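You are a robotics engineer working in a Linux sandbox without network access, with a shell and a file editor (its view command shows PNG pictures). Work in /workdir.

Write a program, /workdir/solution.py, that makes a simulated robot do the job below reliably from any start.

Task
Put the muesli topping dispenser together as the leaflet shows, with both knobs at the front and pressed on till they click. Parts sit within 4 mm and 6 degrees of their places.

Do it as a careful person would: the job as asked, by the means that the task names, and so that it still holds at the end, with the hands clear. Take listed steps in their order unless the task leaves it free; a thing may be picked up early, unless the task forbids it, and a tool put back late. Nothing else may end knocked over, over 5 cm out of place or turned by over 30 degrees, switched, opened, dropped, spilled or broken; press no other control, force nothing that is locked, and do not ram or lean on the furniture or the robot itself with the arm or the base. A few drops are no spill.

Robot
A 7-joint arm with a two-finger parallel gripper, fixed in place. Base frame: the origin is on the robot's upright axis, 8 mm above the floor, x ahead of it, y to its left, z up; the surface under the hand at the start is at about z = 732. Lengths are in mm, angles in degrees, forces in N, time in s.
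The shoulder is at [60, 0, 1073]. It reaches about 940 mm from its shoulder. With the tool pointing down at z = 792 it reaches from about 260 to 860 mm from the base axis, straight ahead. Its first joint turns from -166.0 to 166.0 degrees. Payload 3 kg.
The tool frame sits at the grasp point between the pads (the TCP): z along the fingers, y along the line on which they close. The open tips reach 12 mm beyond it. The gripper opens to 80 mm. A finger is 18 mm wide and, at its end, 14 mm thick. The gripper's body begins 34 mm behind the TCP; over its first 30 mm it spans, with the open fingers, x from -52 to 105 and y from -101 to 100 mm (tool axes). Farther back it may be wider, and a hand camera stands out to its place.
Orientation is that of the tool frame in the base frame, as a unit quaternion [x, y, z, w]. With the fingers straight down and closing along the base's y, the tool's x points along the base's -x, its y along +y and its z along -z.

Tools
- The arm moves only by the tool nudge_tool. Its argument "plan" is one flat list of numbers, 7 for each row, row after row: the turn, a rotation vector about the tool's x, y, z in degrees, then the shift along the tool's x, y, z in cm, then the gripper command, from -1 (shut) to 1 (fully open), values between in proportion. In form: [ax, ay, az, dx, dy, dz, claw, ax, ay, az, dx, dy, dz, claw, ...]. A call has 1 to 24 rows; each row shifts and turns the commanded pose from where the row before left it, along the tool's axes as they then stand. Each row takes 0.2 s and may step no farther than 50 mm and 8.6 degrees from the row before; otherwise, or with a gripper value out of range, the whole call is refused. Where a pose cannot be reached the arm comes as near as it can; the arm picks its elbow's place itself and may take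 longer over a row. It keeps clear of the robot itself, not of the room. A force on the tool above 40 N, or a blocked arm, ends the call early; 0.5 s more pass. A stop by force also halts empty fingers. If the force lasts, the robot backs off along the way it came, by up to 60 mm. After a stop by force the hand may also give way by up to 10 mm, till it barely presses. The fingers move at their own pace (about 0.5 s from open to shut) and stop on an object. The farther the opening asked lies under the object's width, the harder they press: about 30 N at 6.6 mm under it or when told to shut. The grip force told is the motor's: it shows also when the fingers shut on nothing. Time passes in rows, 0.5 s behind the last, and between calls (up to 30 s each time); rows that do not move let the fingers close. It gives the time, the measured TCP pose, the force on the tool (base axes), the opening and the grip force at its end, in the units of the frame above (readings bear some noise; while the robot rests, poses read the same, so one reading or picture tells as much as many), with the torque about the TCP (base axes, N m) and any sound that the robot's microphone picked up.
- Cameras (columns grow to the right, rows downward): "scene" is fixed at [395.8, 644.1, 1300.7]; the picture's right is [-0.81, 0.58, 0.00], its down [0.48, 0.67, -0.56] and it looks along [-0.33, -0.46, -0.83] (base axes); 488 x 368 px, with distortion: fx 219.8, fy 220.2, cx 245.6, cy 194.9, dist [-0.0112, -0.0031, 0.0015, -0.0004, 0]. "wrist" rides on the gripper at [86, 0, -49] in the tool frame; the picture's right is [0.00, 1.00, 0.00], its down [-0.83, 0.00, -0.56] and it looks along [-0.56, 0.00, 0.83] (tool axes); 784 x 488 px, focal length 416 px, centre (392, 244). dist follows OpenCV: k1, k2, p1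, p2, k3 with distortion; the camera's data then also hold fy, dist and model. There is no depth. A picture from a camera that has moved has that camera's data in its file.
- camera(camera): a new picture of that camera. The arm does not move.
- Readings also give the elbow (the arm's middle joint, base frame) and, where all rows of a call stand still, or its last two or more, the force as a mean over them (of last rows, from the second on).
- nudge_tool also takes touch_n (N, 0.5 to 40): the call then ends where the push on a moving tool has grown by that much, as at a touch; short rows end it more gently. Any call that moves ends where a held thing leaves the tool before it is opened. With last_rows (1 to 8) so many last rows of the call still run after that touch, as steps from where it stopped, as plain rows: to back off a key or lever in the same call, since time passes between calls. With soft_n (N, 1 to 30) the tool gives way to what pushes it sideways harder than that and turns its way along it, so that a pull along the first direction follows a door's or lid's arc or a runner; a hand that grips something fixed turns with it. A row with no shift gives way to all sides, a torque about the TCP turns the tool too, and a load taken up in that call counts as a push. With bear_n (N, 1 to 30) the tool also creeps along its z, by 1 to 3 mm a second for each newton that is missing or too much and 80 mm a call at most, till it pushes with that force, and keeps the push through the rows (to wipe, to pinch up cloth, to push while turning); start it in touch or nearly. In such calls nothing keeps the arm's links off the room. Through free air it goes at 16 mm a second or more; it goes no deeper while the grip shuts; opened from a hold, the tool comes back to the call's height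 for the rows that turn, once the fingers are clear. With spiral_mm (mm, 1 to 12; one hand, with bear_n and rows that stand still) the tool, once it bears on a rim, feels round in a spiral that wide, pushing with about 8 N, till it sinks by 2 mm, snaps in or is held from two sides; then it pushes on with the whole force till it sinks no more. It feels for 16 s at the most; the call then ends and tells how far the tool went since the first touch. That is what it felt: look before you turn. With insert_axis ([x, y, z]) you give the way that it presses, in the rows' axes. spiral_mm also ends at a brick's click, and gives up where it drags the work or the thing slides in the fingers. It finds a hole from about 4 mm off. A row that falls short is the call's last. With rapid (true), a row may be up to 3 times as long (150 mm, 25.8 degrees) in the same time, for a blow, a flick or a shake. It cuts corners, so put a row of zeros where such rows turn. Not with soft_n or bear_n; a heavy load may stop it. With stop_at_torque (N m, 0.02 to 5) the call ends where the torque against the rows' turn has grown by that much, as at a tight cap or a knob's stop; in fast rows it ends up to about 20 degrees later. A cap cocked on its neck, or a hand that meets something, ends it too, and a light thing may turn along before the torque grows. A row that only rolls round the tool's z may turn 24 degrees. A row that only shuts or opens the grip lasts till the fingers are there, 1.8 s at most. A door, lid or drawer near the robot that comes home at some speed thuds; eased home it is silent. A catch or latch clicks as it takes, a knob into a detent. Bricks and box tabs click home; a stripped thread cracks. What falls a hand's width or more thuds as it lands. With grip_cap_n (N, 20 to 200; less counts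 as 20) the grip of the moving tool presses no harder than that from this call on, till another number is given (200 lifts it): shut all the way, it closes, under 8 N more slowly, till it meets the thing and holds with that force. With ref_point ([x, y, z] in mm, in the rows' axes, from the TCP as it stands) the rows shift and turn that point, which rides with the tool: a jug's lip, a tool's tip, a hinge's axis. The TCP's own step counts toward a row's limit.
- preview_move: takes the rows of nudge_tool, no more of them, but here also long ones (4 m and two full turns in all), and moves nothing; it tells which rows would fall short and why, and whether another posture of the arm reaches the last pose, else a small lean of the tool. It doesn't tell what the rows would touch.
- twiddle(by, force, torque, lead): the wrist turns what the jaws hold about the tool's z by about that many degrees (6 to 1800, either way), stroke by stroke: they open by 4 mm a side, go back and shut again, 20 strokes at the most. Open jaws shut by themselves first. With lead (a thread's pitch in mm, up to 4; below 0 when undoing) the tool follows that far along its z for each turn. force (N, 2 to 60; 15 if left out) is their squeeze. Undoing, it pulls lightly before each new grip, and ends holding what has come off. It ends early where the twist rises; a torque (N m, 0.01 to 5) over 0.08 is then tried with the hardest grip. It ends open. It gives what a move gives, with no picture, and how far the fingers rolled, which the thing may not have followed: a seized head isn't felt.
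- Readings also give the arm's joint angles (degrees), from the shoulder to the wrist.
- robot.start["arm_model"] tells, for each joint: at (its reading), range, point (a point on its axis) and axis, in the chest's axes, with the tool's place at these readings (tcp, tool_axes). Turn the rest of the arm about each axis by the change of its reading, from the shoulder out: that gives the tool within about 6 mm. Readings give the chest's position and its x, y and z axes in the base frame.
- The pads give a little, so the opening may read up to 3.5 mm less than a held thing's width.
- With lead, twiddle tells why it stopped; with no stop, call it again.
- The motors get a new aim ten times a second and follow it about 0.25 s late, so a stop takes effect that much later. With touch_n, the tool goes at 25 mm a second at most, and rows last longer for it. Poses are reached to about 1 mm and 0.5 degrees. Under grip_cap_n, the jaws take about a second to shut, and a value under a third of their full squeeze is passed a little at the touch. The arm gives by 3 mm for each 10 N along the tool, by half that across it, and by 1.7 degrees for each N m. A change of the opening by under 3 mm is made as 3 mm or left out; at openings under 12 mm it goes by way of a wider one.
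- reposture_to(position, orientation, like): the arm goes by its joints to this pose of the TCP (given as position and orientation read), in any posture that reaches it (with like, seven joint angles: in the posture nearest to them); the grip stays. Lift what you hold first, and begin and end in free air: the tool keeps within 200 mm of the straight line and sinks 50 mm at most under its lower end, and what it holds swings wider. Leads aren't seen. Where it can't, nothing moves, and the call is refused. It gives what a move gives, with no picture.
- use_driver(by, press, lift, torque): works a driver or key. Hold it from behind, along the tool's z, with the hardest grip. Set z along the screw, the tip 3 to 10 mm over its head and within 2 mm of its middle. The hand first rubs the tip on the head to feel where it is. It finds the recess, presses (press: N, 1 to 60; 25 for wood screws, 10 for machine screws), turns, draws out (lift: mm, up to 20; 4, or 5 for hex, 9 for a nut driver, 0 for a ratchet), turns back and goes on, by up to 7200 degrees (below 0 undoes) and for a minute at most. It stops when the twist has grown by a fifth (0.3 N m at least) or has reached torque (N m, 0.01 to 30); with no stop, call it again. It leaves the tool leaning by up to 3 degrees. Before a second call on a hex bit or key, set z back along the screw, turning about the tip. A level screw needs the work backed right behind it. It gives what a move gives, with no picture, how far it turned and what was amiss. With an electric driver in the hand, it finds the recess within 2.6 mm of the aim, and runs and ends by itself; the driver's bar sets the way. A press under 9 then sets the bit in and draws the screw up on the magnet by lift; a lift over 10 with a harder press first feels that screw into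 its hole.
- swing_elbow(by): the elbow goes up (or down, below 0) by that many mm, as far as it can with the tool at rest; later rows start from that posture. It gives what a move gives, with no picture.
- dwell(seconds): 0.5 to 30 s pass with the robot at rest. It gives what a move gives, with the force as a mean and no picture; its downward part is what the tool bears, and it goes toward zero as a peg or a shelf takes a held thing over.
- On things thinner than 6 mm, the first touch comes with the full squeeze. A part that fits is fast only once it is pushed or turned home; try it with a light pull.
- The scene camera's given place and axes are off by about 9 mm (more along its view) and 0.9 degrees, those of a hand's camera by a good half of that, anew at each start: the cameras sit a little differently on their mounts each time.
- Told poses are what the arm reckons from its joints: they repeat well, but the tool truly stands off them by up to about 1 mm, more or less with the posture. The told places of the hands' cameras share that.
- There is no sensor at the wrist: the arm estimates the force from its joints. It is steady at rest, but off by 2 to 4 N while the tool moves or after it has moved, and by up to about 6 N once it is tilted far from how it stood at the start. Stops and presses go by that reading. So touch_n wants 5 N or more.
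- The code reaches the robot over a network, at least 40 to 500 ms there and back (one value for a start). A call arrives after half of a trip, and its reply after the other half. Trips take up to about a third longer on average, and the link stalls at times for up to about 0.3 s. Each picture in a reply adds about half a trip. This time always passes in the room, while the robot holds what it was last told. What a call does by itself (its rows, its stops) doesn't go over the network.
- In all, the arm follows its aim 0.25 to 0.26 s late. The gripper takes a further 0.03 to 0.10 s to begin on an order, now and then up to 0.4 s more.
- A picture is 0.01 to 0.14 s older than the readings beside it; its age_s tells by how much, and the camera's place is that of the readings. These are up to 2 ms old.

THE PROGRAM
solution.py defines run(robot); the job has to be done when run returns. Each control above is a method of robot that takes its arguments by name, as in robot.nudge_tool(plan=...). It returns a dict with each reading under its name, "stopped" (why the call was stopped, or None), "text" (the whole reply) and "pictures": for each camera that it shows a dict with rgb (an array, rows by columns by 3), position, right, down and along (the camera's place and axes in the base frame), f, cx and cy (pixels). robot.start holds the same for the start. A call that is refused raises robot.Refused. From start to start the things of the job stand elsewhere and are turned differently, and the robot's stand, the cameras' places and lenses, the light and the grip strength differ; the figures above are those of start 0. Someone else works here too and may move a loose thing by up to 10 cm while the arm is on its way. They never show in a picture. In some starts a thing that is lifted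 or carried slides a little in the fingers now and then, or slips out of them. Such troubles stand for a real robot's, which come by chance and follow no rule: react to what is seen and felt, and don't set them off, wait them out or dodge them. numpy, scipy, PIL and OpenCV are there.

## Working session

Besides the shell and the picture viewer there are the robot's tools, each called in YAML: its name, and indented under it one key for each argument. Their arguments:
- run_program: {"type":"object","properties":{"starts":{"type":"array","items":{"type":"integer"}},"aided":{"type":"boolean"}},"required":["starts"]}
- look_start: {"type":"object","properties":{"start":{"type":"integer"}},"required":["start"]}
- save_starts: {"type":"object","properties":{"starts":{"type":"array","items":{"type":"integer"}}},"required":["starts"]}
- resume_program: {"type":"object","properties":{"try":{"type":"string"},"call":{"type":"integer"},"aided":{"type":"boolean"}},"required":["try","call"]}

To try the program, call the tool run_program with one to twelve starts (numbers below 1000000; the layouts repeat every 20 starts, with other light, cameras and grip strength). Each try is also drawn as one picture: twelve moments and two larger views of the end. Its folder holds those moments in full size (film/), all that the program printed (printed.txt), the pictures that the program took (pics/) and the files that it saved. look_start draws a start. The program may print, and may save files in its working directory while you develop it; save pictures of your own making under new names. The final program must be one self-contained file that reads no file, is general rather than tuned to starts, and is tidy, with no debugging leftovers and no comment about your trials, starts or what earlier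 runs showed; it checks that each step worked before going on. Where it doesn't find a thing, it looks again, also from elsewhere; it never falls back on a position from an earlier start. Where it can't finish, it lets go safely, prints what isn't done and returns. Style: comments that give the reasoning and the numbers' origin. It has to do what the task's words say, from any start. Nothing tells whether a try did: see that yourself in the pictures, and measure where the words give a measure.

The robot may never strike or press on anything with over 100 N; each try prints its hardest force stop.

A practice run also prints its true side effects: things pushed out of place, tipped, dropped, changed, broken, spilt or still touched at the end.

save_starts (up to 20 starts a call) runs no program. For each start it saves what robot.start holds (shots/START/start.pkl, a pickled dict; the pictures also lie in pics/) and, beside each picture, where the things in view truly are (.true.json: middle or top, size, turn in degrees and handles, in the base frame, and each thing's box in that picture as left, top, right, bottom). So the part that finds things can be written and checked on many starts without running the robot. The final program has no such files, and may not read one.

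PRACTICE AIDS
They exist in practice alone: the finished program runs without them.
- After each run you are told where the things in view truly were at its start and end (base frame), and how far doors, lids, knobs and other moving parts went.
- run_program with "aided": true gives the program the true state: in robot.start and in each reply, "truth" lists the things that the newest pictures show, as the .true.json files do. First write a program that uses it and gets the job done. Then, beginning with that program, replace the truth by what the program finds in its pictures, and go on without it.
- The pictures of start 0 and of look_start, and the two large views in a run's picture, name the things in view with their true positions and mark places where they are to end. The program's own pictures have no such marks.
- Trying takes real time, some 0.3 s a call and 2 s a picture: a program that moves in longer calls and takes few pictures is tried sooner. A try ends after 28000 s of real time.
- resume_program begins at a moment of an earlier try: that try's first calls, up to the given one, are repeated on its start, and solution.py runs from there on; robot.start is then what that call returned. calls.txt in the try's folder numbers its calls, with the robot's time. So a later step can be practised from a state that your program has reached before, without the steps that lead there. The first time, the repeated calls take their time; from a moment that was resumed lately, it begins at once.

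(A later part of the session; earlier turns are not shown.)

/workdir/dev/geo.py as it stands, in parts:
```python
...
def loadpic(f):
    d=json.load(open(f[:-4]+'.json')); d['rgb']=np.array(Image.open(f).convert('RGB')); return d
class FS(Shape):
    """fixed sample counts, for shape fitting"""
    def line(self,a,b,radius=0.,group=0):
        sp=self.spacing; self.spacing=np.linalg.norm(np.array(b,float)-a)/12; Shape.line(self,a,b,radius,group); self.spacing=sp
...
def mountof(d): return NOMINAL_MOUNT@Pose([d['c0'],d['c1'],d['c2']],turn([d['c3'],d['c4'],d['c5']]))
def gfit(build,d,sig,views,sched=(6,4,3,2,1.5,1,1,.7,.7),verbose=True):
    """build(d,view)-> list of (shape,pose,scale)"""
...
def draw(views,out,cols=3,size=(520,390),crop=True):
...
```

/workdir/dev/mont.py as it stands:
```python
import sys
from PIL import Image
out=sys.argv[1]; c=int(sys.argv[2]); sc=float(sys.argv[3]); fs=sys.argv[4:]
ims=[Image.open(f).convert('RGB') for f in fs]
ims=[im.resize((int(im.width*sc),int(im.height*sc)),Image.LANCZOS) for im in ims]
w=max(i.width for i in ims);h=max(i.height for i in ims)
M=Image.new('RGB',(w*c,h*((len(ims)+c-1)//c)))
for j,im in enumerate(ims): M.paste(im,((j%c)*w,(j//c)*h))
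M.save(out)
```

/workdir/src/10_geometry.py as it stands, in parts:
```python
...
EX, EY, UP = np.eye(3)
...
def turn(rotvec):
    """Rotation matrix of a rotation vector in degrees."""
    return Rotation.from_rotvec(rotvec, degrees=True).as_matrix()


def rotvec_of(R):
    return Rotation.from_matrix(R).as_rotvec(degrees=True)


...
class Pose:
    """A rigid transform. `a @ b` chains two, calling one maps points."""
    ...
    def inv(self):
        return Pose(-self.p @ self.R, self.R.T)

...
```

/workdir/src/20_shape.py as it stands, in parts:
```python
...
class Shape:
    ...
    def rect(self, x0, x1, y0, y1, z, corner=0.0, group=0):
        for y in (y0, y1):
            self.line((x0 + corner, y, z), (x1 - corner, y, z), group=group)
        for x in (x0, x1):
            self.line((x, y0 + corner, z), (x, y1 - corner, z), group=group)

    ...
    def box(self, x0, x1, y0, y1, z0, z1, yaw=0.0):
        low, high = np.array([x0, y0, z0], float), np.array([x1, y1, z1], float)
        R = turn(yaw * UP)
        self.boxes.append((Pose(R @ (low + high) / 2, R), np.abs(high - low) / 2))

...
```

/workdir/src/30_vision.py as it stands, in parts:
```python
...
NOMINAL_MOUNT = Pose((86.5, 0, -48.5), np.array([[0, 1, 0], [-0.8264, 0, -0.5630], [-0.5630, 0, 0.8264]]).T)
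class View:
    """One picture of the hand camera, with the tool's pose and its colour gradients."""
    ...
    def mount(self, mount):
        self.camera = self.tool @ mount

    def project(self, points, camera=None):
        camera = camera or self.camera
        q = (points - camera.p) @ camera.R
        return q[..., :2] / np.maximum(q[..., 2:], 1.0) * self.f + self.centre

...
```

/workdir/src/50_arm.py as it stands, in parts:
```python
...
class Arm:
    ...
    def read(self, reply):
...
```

```bash
cd /workdir && ls runs/015_start21 runs/015_start21/pics | head -80 && python3 -c "
import json
m=json.load(open('runs/015_start21/meta.json'))
print([x['tag'] for x in m])
for t in m[1]['truth']+m[0]['truth']: print(t)
" && python3 dev/mont.py /tmp/a.png 4 0.5 $(ls runs/015_start21/pics/*_wrist.png)
```

```text
runs/015_start21:
calls.txt
film
film.png
meta.json
pics
printed.txt
solution.py

runs/015_start21/pics:
000_scene.json
000_scene.png
000_wrist.json
000_wrist.png
003_wrist.json
003_wrist.png
007_wrist.json
007_wrist.png
012_wrist.json
012_wrist.png
017_wrist.json
017_wrist.png
022_wrist.json
022_wrist.png
027_wrist.json
027_wrist.png
032_wrist.json
032_wrist.png
036_wrist.json
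036_wrist.png
040_wrist.json
040_wrist.png
043_wrist.json
043_wrist.png
047_wrist.json
047_wrist.png
051_wrist.json
051_wrist.png
054_wrist.json
054_wrist.png
058_wrist.json
058_wrist.png
062_wrist.json
062_wrist.png
065_wrist.json
065_wrist.png
069_wrist.json
069_wrist.png
073_wrist.json
073_wrist.png
077_wrist.json
077_wrist.png
081_wrist.json
081_wrist.png
084_wrist.json
084_wrist.png
088_wrist.json
088_wrist.png
092_wrist.json
092_wrist.png
['scan', 'scan', 'stand', 'stand', 'stand', 'stand', 'stand', 'ctray', 'ctray', 'ctray', 'wtray', 'wtray', 'wtray', 'knob', 'knob', 'paddle', 'paddle', 'lid', 'lid', 'cream', 'cream', 'clear', 'clear']
{'name': 'cream chute', 'centre': [111.0, 594.0, 777.0], 'size': [59.0, 59.0, 76.0], 'yaw': 23.0, 'tilt': 0, 'foot_top_z': [739.0, 815.0]}
{'name': 'green paddle wheel', 'centre': [522.0, 142.0, 781.0], 'size': [37.0, 33.0, 84.0], 'yaw': -23.0, 'tilt': 0, 'foot_top_z': [739.0, 823.0]}
{'name': 'clear hopper', 'centre': [174.0, 660.0, 799.0], 'size': [59.0, 59.0, 120.0], 'yaw': -41.0, 'tilt': 0, 'foot_top_z': [739.0, 859.0]}
{'name': 'hopper lid', 'centre': [591.0, 282.0, 755.0], 'size': [59.0, 59.0, 31.0], 'yaw': -45.0, 'tilt': 0, 'foot_top_z': [739.0, 771.0]}
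{'name': 'cream chute', 'centre': [164.0, 505.0, 777.0], 'size': [59.0, 59.0, 76.0], 'yaw': 138.0, 'tilt': 0, 'foot_top_z': [739.0, 815.0]}
{'name': 'green paddle wheel', 'centre': [605.0, 141.0, 788.0], 'size': [37.0, 33.0, 84.0], 'yaw': -45.0, 'tilt': 0, 'foot_top_z': [746.0, 830.0]}
{'name': 'clear hopper', 'centre': [219.0, 568.0, 799.0], 'size': [59.0, 59.0, 120.0], 'yaw': -147.0, 'tilt': 0, 'foot_top_z': [739.0, 859.0]}
{'name': 'hopper lid', 'centre': [668.0, 205.0, 755.0], 'size': [59.0, 59.0, 31.0], 'yaw': -45.0, 'tilt': 0, 'foot_top_z': [739.0, 771.0]}
{'name': 'black knob', 'centre': [464.0, 156.0, 751.0], 'size': [31.0, 31.0, 23.0], 'yaw': 135.0, 'tilt': 0, 'foot_top_z': [739.0, 763.0]}
{'name': 'black knob', 'centre': [541.0, 78.0, 751.0], 'size': [31.0, 31.0, 23.0], 'yaw': 135.0, 'tilt': 0, 'foot_top_z': [739.0, 763.0]}
{'name': 'wheel rest', 'centre': [566.0, 180.0, 748.0], 'size': [178.0, 55.0, 17.0], 'yaw': -45.0, 'tilt': 0, 'foot_top_z': [739.0, 756.0]}
{'name': 'wheel tray', 'centre': [566.0, 180.0, 741.0], 'size': [283.0, 316.0, 12.0], 'yaw': -45.0, 'tilt': 0, 'foot_top_z': [736.0, 747.0]}
{'name': 'cream chute', 'centre': [111.0, 594.0, 777.0], 'size': [59.0, 59.0, 76.0], 'yaw': 23.0, 'tilt': 0, 'foot_top_z': [739.0, 815.0]}
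{'name': 'green paddle wheel', 'centre': [522.0, 142.0, 781.0], 'size': [37.0, 33.0, 84.0], 'yaw': -23.0, 'tilt': 0, 'foot_top_z': [739.0, 823.0]}
{'name': 'clear hopper', 'centre': [174.0, 660.0, 799.0], 'size': [59.0, 59.0, 120.0], 'yaw': -41.0, 'tilt': 0, 'foot_top_z': [739.0, 859.0]}
{'name': 'hopper lid', 'centre': [591.0, 282.0, 755.0], 'size': [59.0, 59.0, 31.0], 'yaw': -45.0, 'tilt': 0, 'foot_top_z': [739.0, 771.0]}
{'name': 'cream chute', 'centre': [164.0, 505.0, 777.0], 'size': [59.0, 59.0, 76.0], 'yaw': 138.0, 'tilt': 0, 'foot_top_z': [739.0, 815.0]}
{'name': 'green paddle wheel', 'centre': [605.0, 141.0, 788.0], 'size': [37.0, 33.0, 84.0], 'yaw': -45.0, 'tilt': 0, 'foot_top_z': [746.0, 830.0]}
{'name': 'clear hopper', 'centre': [219.0, 568.0, 799.0], 'size': [59.0, 59.0, 120.0], 'yaw': -147.0, 'tilt': 0, 'foot_top_z': [739.0, 859.0]}
{'name': 'hopper lid', 'centre': [668.0, 205.0, 755.0], 'size': [59.0, 59.0, 31.0], 'yaw': -45.0, 'tilt': 0, 'foot_top_z': [739.0, 771.0]}
{'name': 'black knob', 'centre': [464.0, 156.0, 751.0], 'size': [31.0, 31.0, 23.0], 'yaw': 135.0, 'tilt': 0, 'foot_top_z': [739.0, 763.0]}
{'name': 'black knob', 'centre': [541.0, 78.0, 751.0], 'size': [31.0, 31.0, 23.0], 'yaw': 135.0, 'tilt': 0, 'foot_top_z': [739.0, 763.0]}
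{'name': 'dispenser stand', 'centre': [392.0, 390.0, 777.0], 'size': [210.0, 147.0, 82.0], 'yaw': -47.0, 'tilt': 0, 'foot_top_z': [736.0, 817.0]}
{'name': 'wheel rest', 'centre': [566.0, 180.0, 748.0], 'size': [178.0, 55.0, 17.0], 'yaw': -45.0, 'tilt': 0, 'foot_top_z': [739.0, 756.0]}
{'name': 'wheel tray', 'centre': [566.0, 180.0, 741.0], 'size': [283.0, 316.0, 12.0], 'yaw': -45.0, 'tilt': 0, 'foot_top_z': [736.0, 747.0]}
```

View /tmp/a.png

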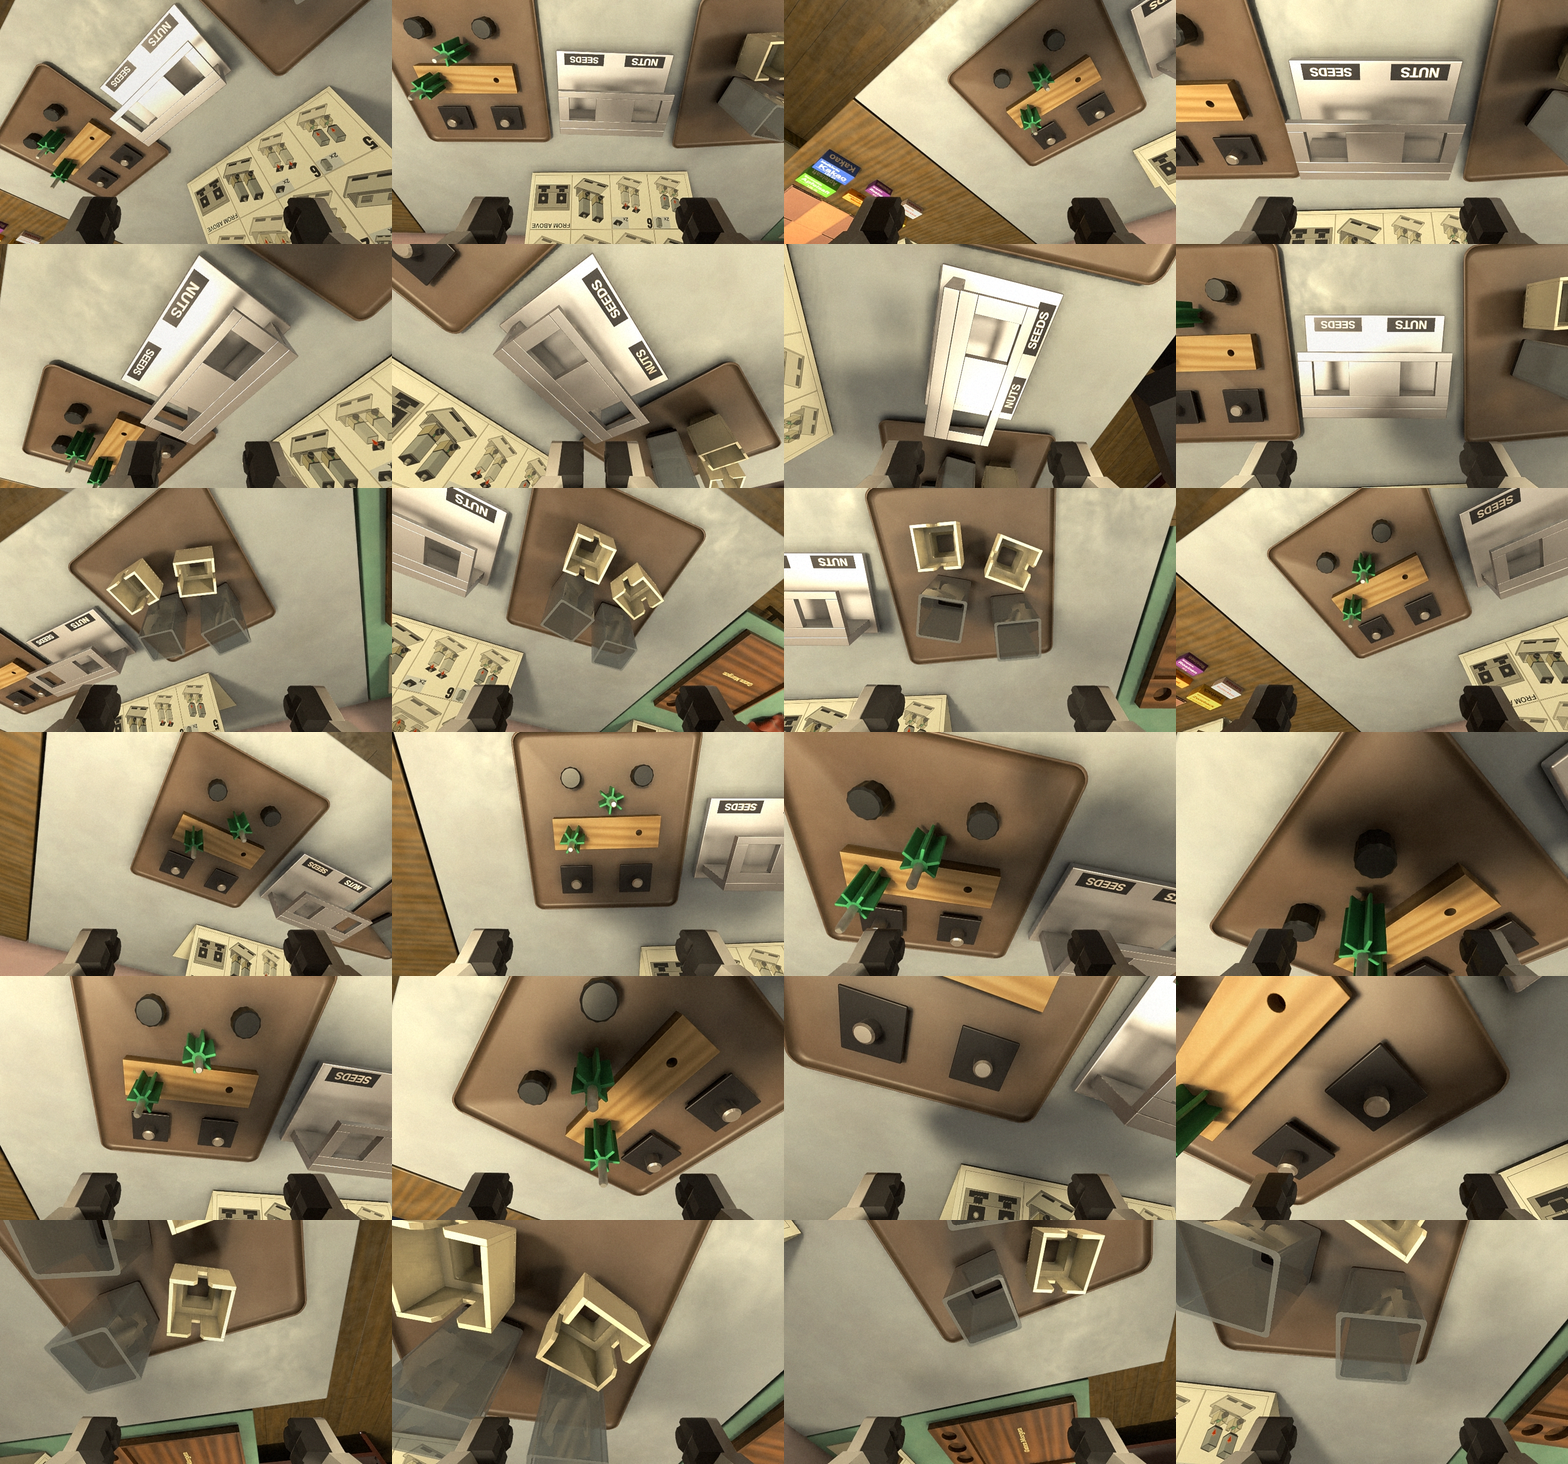

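```bash
cd /workdir && cat >> dev/geo.py <<'EOF'
RUNS=[21,23,26,30,33,34,35,4]
def loadrun(n,pre='015'):
    m=json.load(open(f'/workdir/runs/{pre}_start{n}/meta.json')); fs=sorted(glob.glob(f'/workdir/runs/{pre}_start{n}/pics/*_wrist.png'))
    m=[dict(tag='start',width=80,truth=m[0]['truth'])]+m; out=[]
    for f,x in zip(fs,m):
        v=View(loadpic(f),x['width']); v.tag=x['tag']; v.truth=x['truth']; v.file=f; out.append(v)
    return out
EOF
cat > dev/fit_stand.py <<'EOF'
exec(open('/workdir/dev/geo.py').read())
def stand(d):
    s=FS(1); s.rect(-100,100,-d['by'],d['by'],d['bz']); s.rect(-100,100,-d['by'],d['by'],0); s.box(-100,100,-d['by'],d['by'],0,d['bz'])
    for z in (d['sz'],d['sz0']): s.rect(-d['sx'],d['sx'],d['sy0'],d['sy1'],z)
    s.line((-d['sx'],d['seam'],d['sz']),(d['sx'],d['seam'],d['sz']))
    h=d['h'];hy=d['hy']
    for k in (-1,1):
        for z in (d['sz'],d['sz0']): s.rect(k*d['hx']-h,k*d['hx']+h,hy-h,hy+h,z)
        s.rect(k*d['lx']-d['lw'],k*d['lx']+d['lw'],d['ly0'],d['ly1'],d['bz'])
        s.box(k*(d['hx']+h),k*d['sx'],d['sy0'],d['sy1'],d['sz0'],d['sz'])
    s.box(-d['hx']+h,d['hx']-h,d['sy0'],d['sy1'],d['sz0'],d['sz']); s.box(-d['sx'],d['sx'],d['sy0'],hy-h,d['sz0'],d['sz']); s.box(-d['sx'],d['sx'],hy+h,d['sy1'],d['sz0'],d['sz']); s.box(-d['sx'],d['sx'],d['seam'],d['sy1'],0,d['sz'])
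    return [(s,Pose((d['x'],d['y'],d['z']),turn(d['yaw']*UP)),d['s'])]
cam=dict(c0=5,c1=5,c2=5,c3=.5,c4=.5,c5=.5)
if __name__=='__main__':
  for n in map(int,sys.argv[1:]):
    V=loadrun(n); views=[v for v in V if v.tag in('start','scan','stand')]
    t=[t for v in V for t in v.truth if 'stand' in t['name']][0]
    d=dict(c0=0,c1=0,c2=0,c3=0,c4=0,c5=0,x=t['centre'][0],y=t['centre'][1],z=t['foot_top_z'][0],yaw=t['yaw'],s=t['size'][0]/200,by=70,bz=8,sz=78,sz0=70,sx=90,sy0=-27,sy1=56,seam=42,h=21.7,hy=5,hx=52,lx=52,lw=34,ly0=-66,ly1=-44,fs=1)
    print(n,t)
    best=None
    for c0,c1,c2 in itertools.product((-4,4),(-4,4),(-4,4)):
        e=gfit(stand,{**d,'c0':c0,'c1':c1,'c2':c2},{**cam,'yaw':.3},views,(5,3,2,1),False); sc=np.mean(np.concatenate([x[1] for v in views for x in v.dbg]))
        if best is None or sc>best[0]: best=(sc,e)
    d=best[1]
    d=gfit(stand,d,{**cam,**dict(x=2,y=2,z=2,yaw=1,s=.01),**{k:2 for k in 'by bz sz sz0 sx sy0 sy1 seam h hy hx lx lw ly0 ly1'.split()}},views,(2,1.5,1,1,.7,.7))
    json.dump(d,open(f'/workdir/dev/cal{n}.json','w'))
  draw([v for v in views if v.tag=='stand']+views[1:2],'/tmp/a.png')
EOF
export OMP_NUM_THREADS=1; (python3 dev/fit_stand.py 23 26 30 33 > /tmp/o1 &  python3 dev/fit_stand.py 34 35 4 21 > /tmp/o2; wait); cat /tmp/o1 /tmp/o2
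```

```text
23 {'name': 'dispenser stand', 'centre': [538.0, 350.0, 777.0], 'size': [187.0, 131.0, 73.0], 'yaw': -50.0, 'tilt': 0, 'foot_top_z': [740.0, 813.0]}
rms 0.47 [0.71 0.81 0.74 0.8  0.8  0.83 0.83 0.82] c0=-0.99(0.07) c1=-0.22(0.11) c2=0.08(0.13) c3=0.15(0.02) c4=-0.58(0.01) c5=-0.37(0.01) x=536.20(0.06) y=349.73(0.05) z=740.11(0.24) yaw=-50.31(0.02) s=0.9240(0.00) by=69.48(0.08) bz=13.28(0.23) sz=78.72(0.24) sz0=71.08(0.25) sx=90.93(0.06) sy0=-26.73(0.09) sy1=56.86(0.11) seam=44.41(0.11) h=21.83(0.02) hy=5.53(0.08) hx=52.54(0.04) lx=52.55(0.04) lw=33.98(0.04) ly0=-65.85(0.09) ly1=-46.35(0.09)
26 {'name': 'dispenser stand', 'centre': [574.0, 238.0, 789.0], 'size': [211.0, 148.0, 82.0], 'yaw': -59.0, 'tilt': 0, 'foot_top_z': [748.0, 830.0]}
rms 0.54 [0.71 0.76 0.76 0.8  0.79 0.76 0.81 0.71] c0=-2.61(0.05) c1=-1.03(0.10) c2=4.03(0.12) c3=0.10(0.02) c4=-0.05(0.01) c5=0.21(0.01) x=573.17(0.07) y=237.01(0.04) z=746.28(0.28) yaw=-58.91(0.02) s=1.0421(0.00) by=69.62(0.08) bz=14.53(0.26) sz=80.34(0.26) sz0=72.34(0.27) sx=90.82(0.05) sy0=-26.78(0.09) sy1=56.49(0.10) seam=44.23(0.10) h=21.97(0.02) hy=5.72(0.08) hx=52.54(0.03) lx=52.66(0.03) lw=34.06(0.03) ly0=-66.05(0.09) ly1=-46.46(0.09)
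30 {'name': 'dispenser stand', 'centre': [577.0, 368.0, 775.0], 'size': [191.0, 134.0, 75.0], 'yaw': -47.0, 'tilt': 0, 'foot_top_z': [738.0, 812.0]}
rms 0.39 [0.74 0.84 0.81 0.83 0.86 0.85 0.85 0.88] c0=-0.82(0.06) c1=-1.38(0.08) c2=-5.49(0.14) c3=0.46(0.01) c4=-0.21(0.01) c5=-0.08(0.01) x=576.25(0.05) y=367.59(0.05) z=737.00(0.24) yaw=-47.33(0.02) s=0.9457(0.00) by=69.31(0.08) bz=13.96(0.23) sz=79.30(0.24) sz0=72.01(0.24) sx=90.73(0.06) sy0=-26.91(0.09) sy1=56.15(0.11) seam=42.96(0.11) h=21.84(0.02) hy=5.28(0.08) hx=52.52(0.04) lx=52.57(0.04) lw=34.14(0.04) ly0=-66.03(0.09) ly1=-46.15(0.09)
33 {'name': 'dispenser stand', 'centre': [519.0, 8.0, 770.0], 'size': [190.0, 133.0, 74.0], 'yaw': -95.0, 'tilt': 0, 'foot_top_z': [733.0, 807.0]}
rms 0.36 [0.76 0.7  0.84 0.83 0.85 0.86 0.82 0.86] c0=-0.27(0.10) c1=4.88(0.12) c2=-5.49(0.14) c3=0.14(0.02) c4=-0.14(0.02) c5=0.07(0.01) x=518.04(0.07) y=7.89(0.02) z=734.14(0.31) yaw=-94.97(0.02) s=0.9408(0.00) by=69.34(0.08) bz=12.33(0.32) sz=77.46(0.33) sz0=70.06(0.33) sx=90.85(0.06) sy0=-26.68(0.09) sy1=57.28(0.12) seam=43.22(0.11) h=21.89(0.02) hy=5.40(0.08) hx=52.58(0.04) lx=52.58(0.04) lw=34.13(0.04) ly0=-66.05(0.09) ly1=-46.32(0.09)
34 {'name': 'dispenser stand', 'centre': [392.0, 498.0, 783.0], 'size': [201.0, 141.0, 78.0], 'yaw': -41.0, 'tilt': 0, 'foot_top_z': [744.0, 822.0]}
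rms 0.41 [0.87 0.8  0.   0.81 0.84 0.85 0.83 0.79] c0=-5.55(0.08) c1=-0.22(0.12) c2=5.92(0.16) c3=-0.31(0.02) c4=-0.17(0.02) c5=0.18(0.02) x=391.97(0.05) y=498.01(0.05) z=743.27(0.41) yaw=-40.77(0.03) s=0.9976(0.00) by=69.51(0.08) bz=13.05(0.40) sz=78.51(0.41) sz0=71.15(0.41) sx=91.00(0.05) sy0=-26.98(0.08) sy1=57.11(0.10) seam=42.69(0.09) h=21.91(0.02) hy=5.22(0.07) hx=52.61(0.03) lx=52.69(0.04) lw=34.21(0.03) ly0=-66.23(0.08) ly1=-46.40(0.08)
35 {'name': 'dispenser stand', 'centre': [642.0, 305.0, 785.0], 'size': [207.0, 145.0, 81.0], 'yaw': -57.0, 'tilt': 0, 'foot_top_z': [745.0, 826.0]}
rms 0.43 [0.67 0.8  0.77 0.82 0.81 0.8  0.79 0.84] c0=-4.50(0.05) c1=-0.07(0.09) c2=0.08(0.13) c3=0.13(0.01) c4=-0.10(0.01) c5=-0.25(0.01) x=642.02(0.06) y=304.50(0.04) z=744.05(0.26) yaw=-57.51(0.02) s=1.0247(0.00) by=69.24(0.07) bz=13.28(0.23) sz=78.65(0.24) sz0=71.56(0.24) sx=90.96(0.05) sy0=-26.99(0.08) sy1=56.95(0.11) seam=42.87(0.10) h=21.76(0.02) hy=5.22(0.07) hx=52.57(0.03) lx=52.59(0.04) lw=34.04(0.03) ly0=-65.94(0.08) ly1=-46.23(0.08)
4 {'name': 'dispenser stand', 'centre': [467.0, 453.0, 777.0], 'size': [196.0, 137.0, 77.0], 'yaw': -43.0, 'tilt': 0, 'foot_top_z': [738.0, 815.0]}
rms 0.49 [0.77 0.79 0.8  0.81 0.79 0.79 0.82 0.84] c0=-5.92(0.08) c1=4.72(0.11) c2=9.15(0.15) c3=1.19(0.02) c4=-0.19(0.02) c5=0.65(0.01) x=466.58(0.05) y=452.00(0.05) z=740.52(0.27) yaw=-42.66(0.02) s=0.9671(0.00) by=69.39(0.08) bz=11.50(0.26) sz=77.31(0.27) sz0=69.66(0.27) sx=90.87(0.05) sy0=-26.90(0.09) sy1=56.39(0.10) seam=44.04(0.10) h=21.90(0.02) hy=5.36(0.08) hx=52.55(0.04) lx=52.68(0.04) lw=34.07(0.03) ly0=-66.11(0.09) ly1=-46.50(0.09)
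21 {'name': 'dispenser stand', 'centre': [392.0, 390.0, 777.0], 'size': [210.0, 147.0, 82.0], 'yaw': -47.0, 'tilt': 0, 'foot_top_z': [736.0, 817.0]}
rms 0.39 [0.81 0.83 0.7  0.83 0.83 0.89 0.81 0.87] c0=-2.33(0.09) c1=-2.59(0.11) c2=-1.29(0.13) c3=-0.16(0.02) c4=-0.46(0.02) c5=-0.14(0.02) x=391.16(0.05) y=389.33(0.05) z=737.03(0.38) yaw=-47.17(0.02) s=1.0381(0.00) by=69.41(0.07) bz=11.76(0.36) sz=77.14(0.37) sz0=69.69(0.37) sx=90.91(0.05) sy0=-26.85(0.08) sy1=57.08(0.10) seam=43.15(0.09) h=21.92(0.02) hy=5.30(0.07) hx=52.60(0.03) lx=52.63(0.04) lw=34.22(0.03) ly0=-66.19(0.08) ly1=-46.31(0.08)
```

View /tmp/a.png

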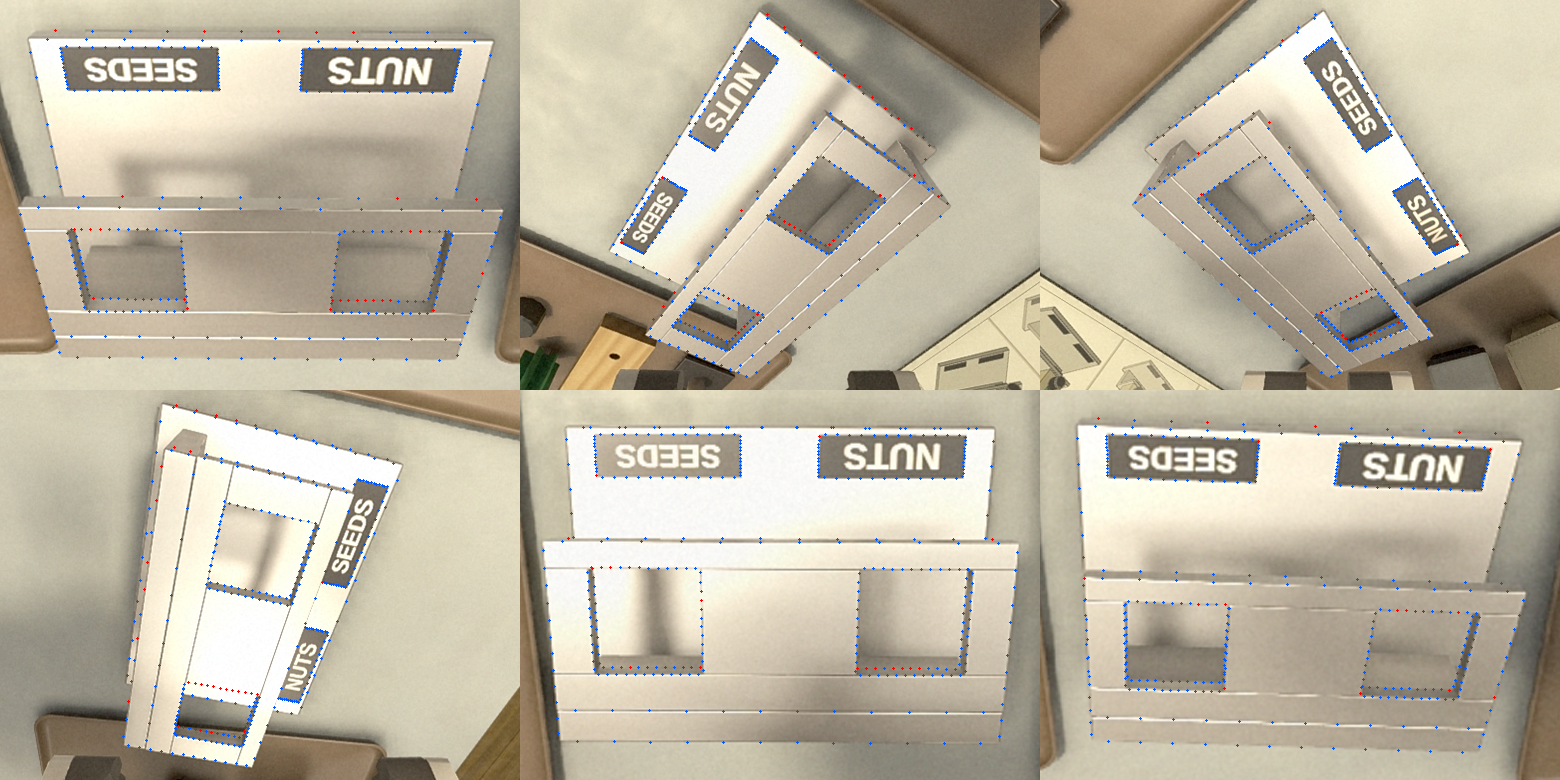

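```bash
cd /workdir && cat >> dev/geo.py <<'EOF'
def true_scale(T):
    lo,hi=0,9
    for t in T:
        for k,dims in (('stand',(200,140,78)),('cream',(56,56,72)),('clear',(56,56,114))):
            if k in t['name'] and t['tilt']==0:
                for a,b in zip(t['size'],dims): lo=max(lo,(a-.5)/b); hi=min(hi,(a+.5)/b)
    return (lo+hi)/2
EOF
cat > dev/fit_stand2.py <<'EOF'
exec(open('/workdir/dev/geo.py').read())
def stand(d):
    s=FS(1); s.rect(-d['bx'],d['bx'],-d['by'],d['by'],d['bz']); s.rect(-d['bx0'],d['bx0'],-d['by0'],d['by0'],0); s.box(-d['bx'],d['bx'],-d['by'],d['by'],0,d['bz'])
    for z in (78,d['sz0']): s.rect(-d['sx'],d['sx'],d['sy0'],d['sy1'],z)
    h=d['h'];hy=d['hy']
    for k in (-1,1):
        for z in (78,d['sz0']): s.rect(k*d['hx']-h,k*d['hx']+h,hy-h,hy+h,z)
        s.rect(k*d['lx']-d['lw'],k*d['lx']+d['lw'],d['ly0'],d['ly1'],d['lz'])
        s.box(k*(d['hx']+h),k*d['sx'],d['sy0'],d['sy1'],d['sz0'],78)
    s.box(-d['hx']+h,d['hx']-h,d['sy0'],d['sy1'],d['sz0'],78); s.box(-d['sx'],d['sx'],d['sy0'],hy-h,d['sz0'],78); s.box(-d['sx'],d['sx'],hy+h,d['sy1'],d['sz0'],78); s.box(-d['sx'],d['sx'],42,d['sy1'],0,78)
    return [(s,Pose((d['x'],d['y'],d['z']),turn(d['yaw']*UP)),d['s'])]
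cam=dict(c0=5,c1=5,c2=5,c3=.5,c4=.5,c5=.5)
R=[]
for n in RUNS:
    V=loadrun(n); views=[v for v in V if v.tag in('start','scan','stand','ctray','wtray')]
    T=[t for v in V for t in v.truth]; t=[t for t in T if 'stand' in t['name']][0]
    d=json.load(open(f'/workdir/dev/cal{n}.json')); d.update(z=t['foot_top_z'][0],s=true_scale(T),bx=99,by=69,bx0=100,by0=70,bz=12.5,lz=13,sz0=70.5,sx=90,sy0=-26.5,sy1=56,h=21.6,hy=5.2,hx=52,lx=52,lw=33.7,ly0=-65.3,ly1=-45.8)
    K='bx by bx0 by0 bz lz sz0 sx sy0 sy1 h hy hx lx lw ly0 ly1'.split()
    d=gfit(stand,d,{**cam,**dict(x=2,y=2,z=2,yaw=1,fs=.01),**{k:1 for k in K}},views,(1.5,1,1,.7,.7),False)
    r=[d['x']-t['centre'][0],d['y']-t['centre'][1],d['z']-np.mean([t['foot_top_z'][0],t['foot_top_z'][1]-78*d['s'],t['centre'][2]-39*d['s']]),d['fs']*100]; print(n,np.array(r),np.array([d[f'c{i}'] for i in range(6)]),views[0].f); R.append([d[k] for k in K])
    json.dump(d,open(f'/workdir/dev/calb{n}.json','w'))
print(' '.join('%s=%.2f(%.2f)'%x for x in zip(K,np.mean(R,0),np.std(R,0))))
EOF
python3 dev/fit_stand2.py; cat runs/015_start21/pics/003_wrist.json
```

```text
21 [ -0.66  -0.52  -0.44 100.05] [-2.65 -2.7  -1.39 -0.19 -0.39 -0.19] 416.3
23 [-1.67 -0.04 -0.65 99.95] [-0.85 -0.39  0.53  0.14 -0.58 -0.45] 416.3
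26 [ -0.67  -0.9   -1.2  100.07] [-2.67 -1.98  4.27 -0.03 -0.03  0.21] 416.3
30 [ -0.62  -0.29  -0.18 100.1 ] [-0.82 -1.45 -6.03  0.44 -0.22 -0.11] 416.3
33 [ -0.76  -0.14  -0.06 100.07] [-0.3   4.77 -5.55  0.13 -0.13  0.1 ] 416.3
34 [  0.11   0.12  -0.35 100.02] [-5.69  0.24  6.6  -0.25 -0.13  0.17] 416.3
35 [ 0.13 -0.46 -1.06 99.92] [-4.55  0.08  0.4   0.17 -0.1  -0.27] 416.3
4 [ -0.35  -0.9   -0.53 100.25] [-5.78  3.82  8.48  1.07 -0.22  0.63] 416.3
bx=99.06(0.08) by=68.73(0.05) bx0=99.15(0.47) by0=69.14(0.19) bz=12.18(0.11) lz=13.64(0.07) sz0=70.81(0.12) sx=89.94(0.07) sy0=-26.84(0.06) sy1=55.99(0.22) h=21.55(0.07) hy=5.00(0.06) hx=52.00(0.05) lx=52.00(0.04) lw=33.70(0.10) ly0=-65.54(0.13) ly1=-46.11(0.09)
{"position": [295.7, 236.2, 1121.4], "right": [-0.7064, 0.7078, 0.0034], "down": [0.5874, 0.5835, 0.5608], "along": [0.3948, 0.3981, -0.828], "f": 416.3, "cx": 392.0, "cy": 244.0, "age_s": 0.016}
```

```bash
cd /workdir && cat > dev/crops.py <<'EOF'
exec(open('/workdir/dev/geo.py').read())
def crop(v,t,size=390):
    c=np.array(t['centre']); uv=v.project(c); r=np.linalg.norm(t['size'])/2*v.f/((c-v.camera.p)@v.camera.R[:,2])*1.05
    k=size/2/r; T=np.array([[-k,0,size/2+k*uv[0]],[0,-k,size/2+k*uv[1]]])
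    return cv2.warpAffine((255*(v.rgb/255.)**.6).astype(np.uint8),T,(size,size),flags=cv2.INTER_CUBIC)
rows=[]
for tag in sys.argv[1:]:
    row=[]
    for n in (21,30,33,35):
        V=loadrun(n); d=json.load(open(f'dev/calb{n}.json')); v=[v for v in V if v.tag==tag][-1]; v.mount(mountof(d))
        t=min([t for t in v.truth if tag in t['name']],key=lambda t:np.linalg.norm(v.project(np.array(t['centre']))-v.centre))
        row.append(crop(v,t))
    rows.append(np.hstack(row))
Image.fromarray(np.vstack(rows)).save('/tmp/a.png')
EOF
python3 dev/crops.py cream clear lid paddle; python3 - <<'EOF'
import pickle
exec(open('/workdir/dev/geo.py').read())
for i in range(0,20,3):
    s=pickle.load(open(f'/workdir/shots/{i}/start.pkl','rb')); p=s['pictures']['wrist']
    T=Pose(s['position'],Rotation.from_quat(s['orientation']).as_matrix()); m=T.inv()@Pose(p['position'],np.array([p['right'],p['down'],p['along']]).T)
    print(m.p,rotvec_of(NOMINAL_MOUNT.R.T@m.R),p['f'],p['cx'],p['cy'])
EOF
```

```text
[ 86.5   0.2 -48.5] [ 0.   -0.03 -0.03] 416.3 392.0 244.0
[ 86.2   0.2 -48.4] [ 0.07 -0.05  0.08] 416.3 392.0 244.0
[ 85.21   0.07 -46.57] [ 0.09 -0.01 -0.04] 416.3 392.0 244.0
[ 86.3   0.1 -48.4] [-0.01  0.03 -0.06] 416.3 392.0 244.0
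[ 86.2   0.2 -48.4] [0.07 0.07 0.13] 416.3 392.0 244.0
[ 86.4   0.1 -48.7] [0.07 0.02 0.01] 416.3 392.0 244.0
[ 86.1   0.1 -48.5] [0.16 0.1  0.01] 416.3 392.0 244.0
```

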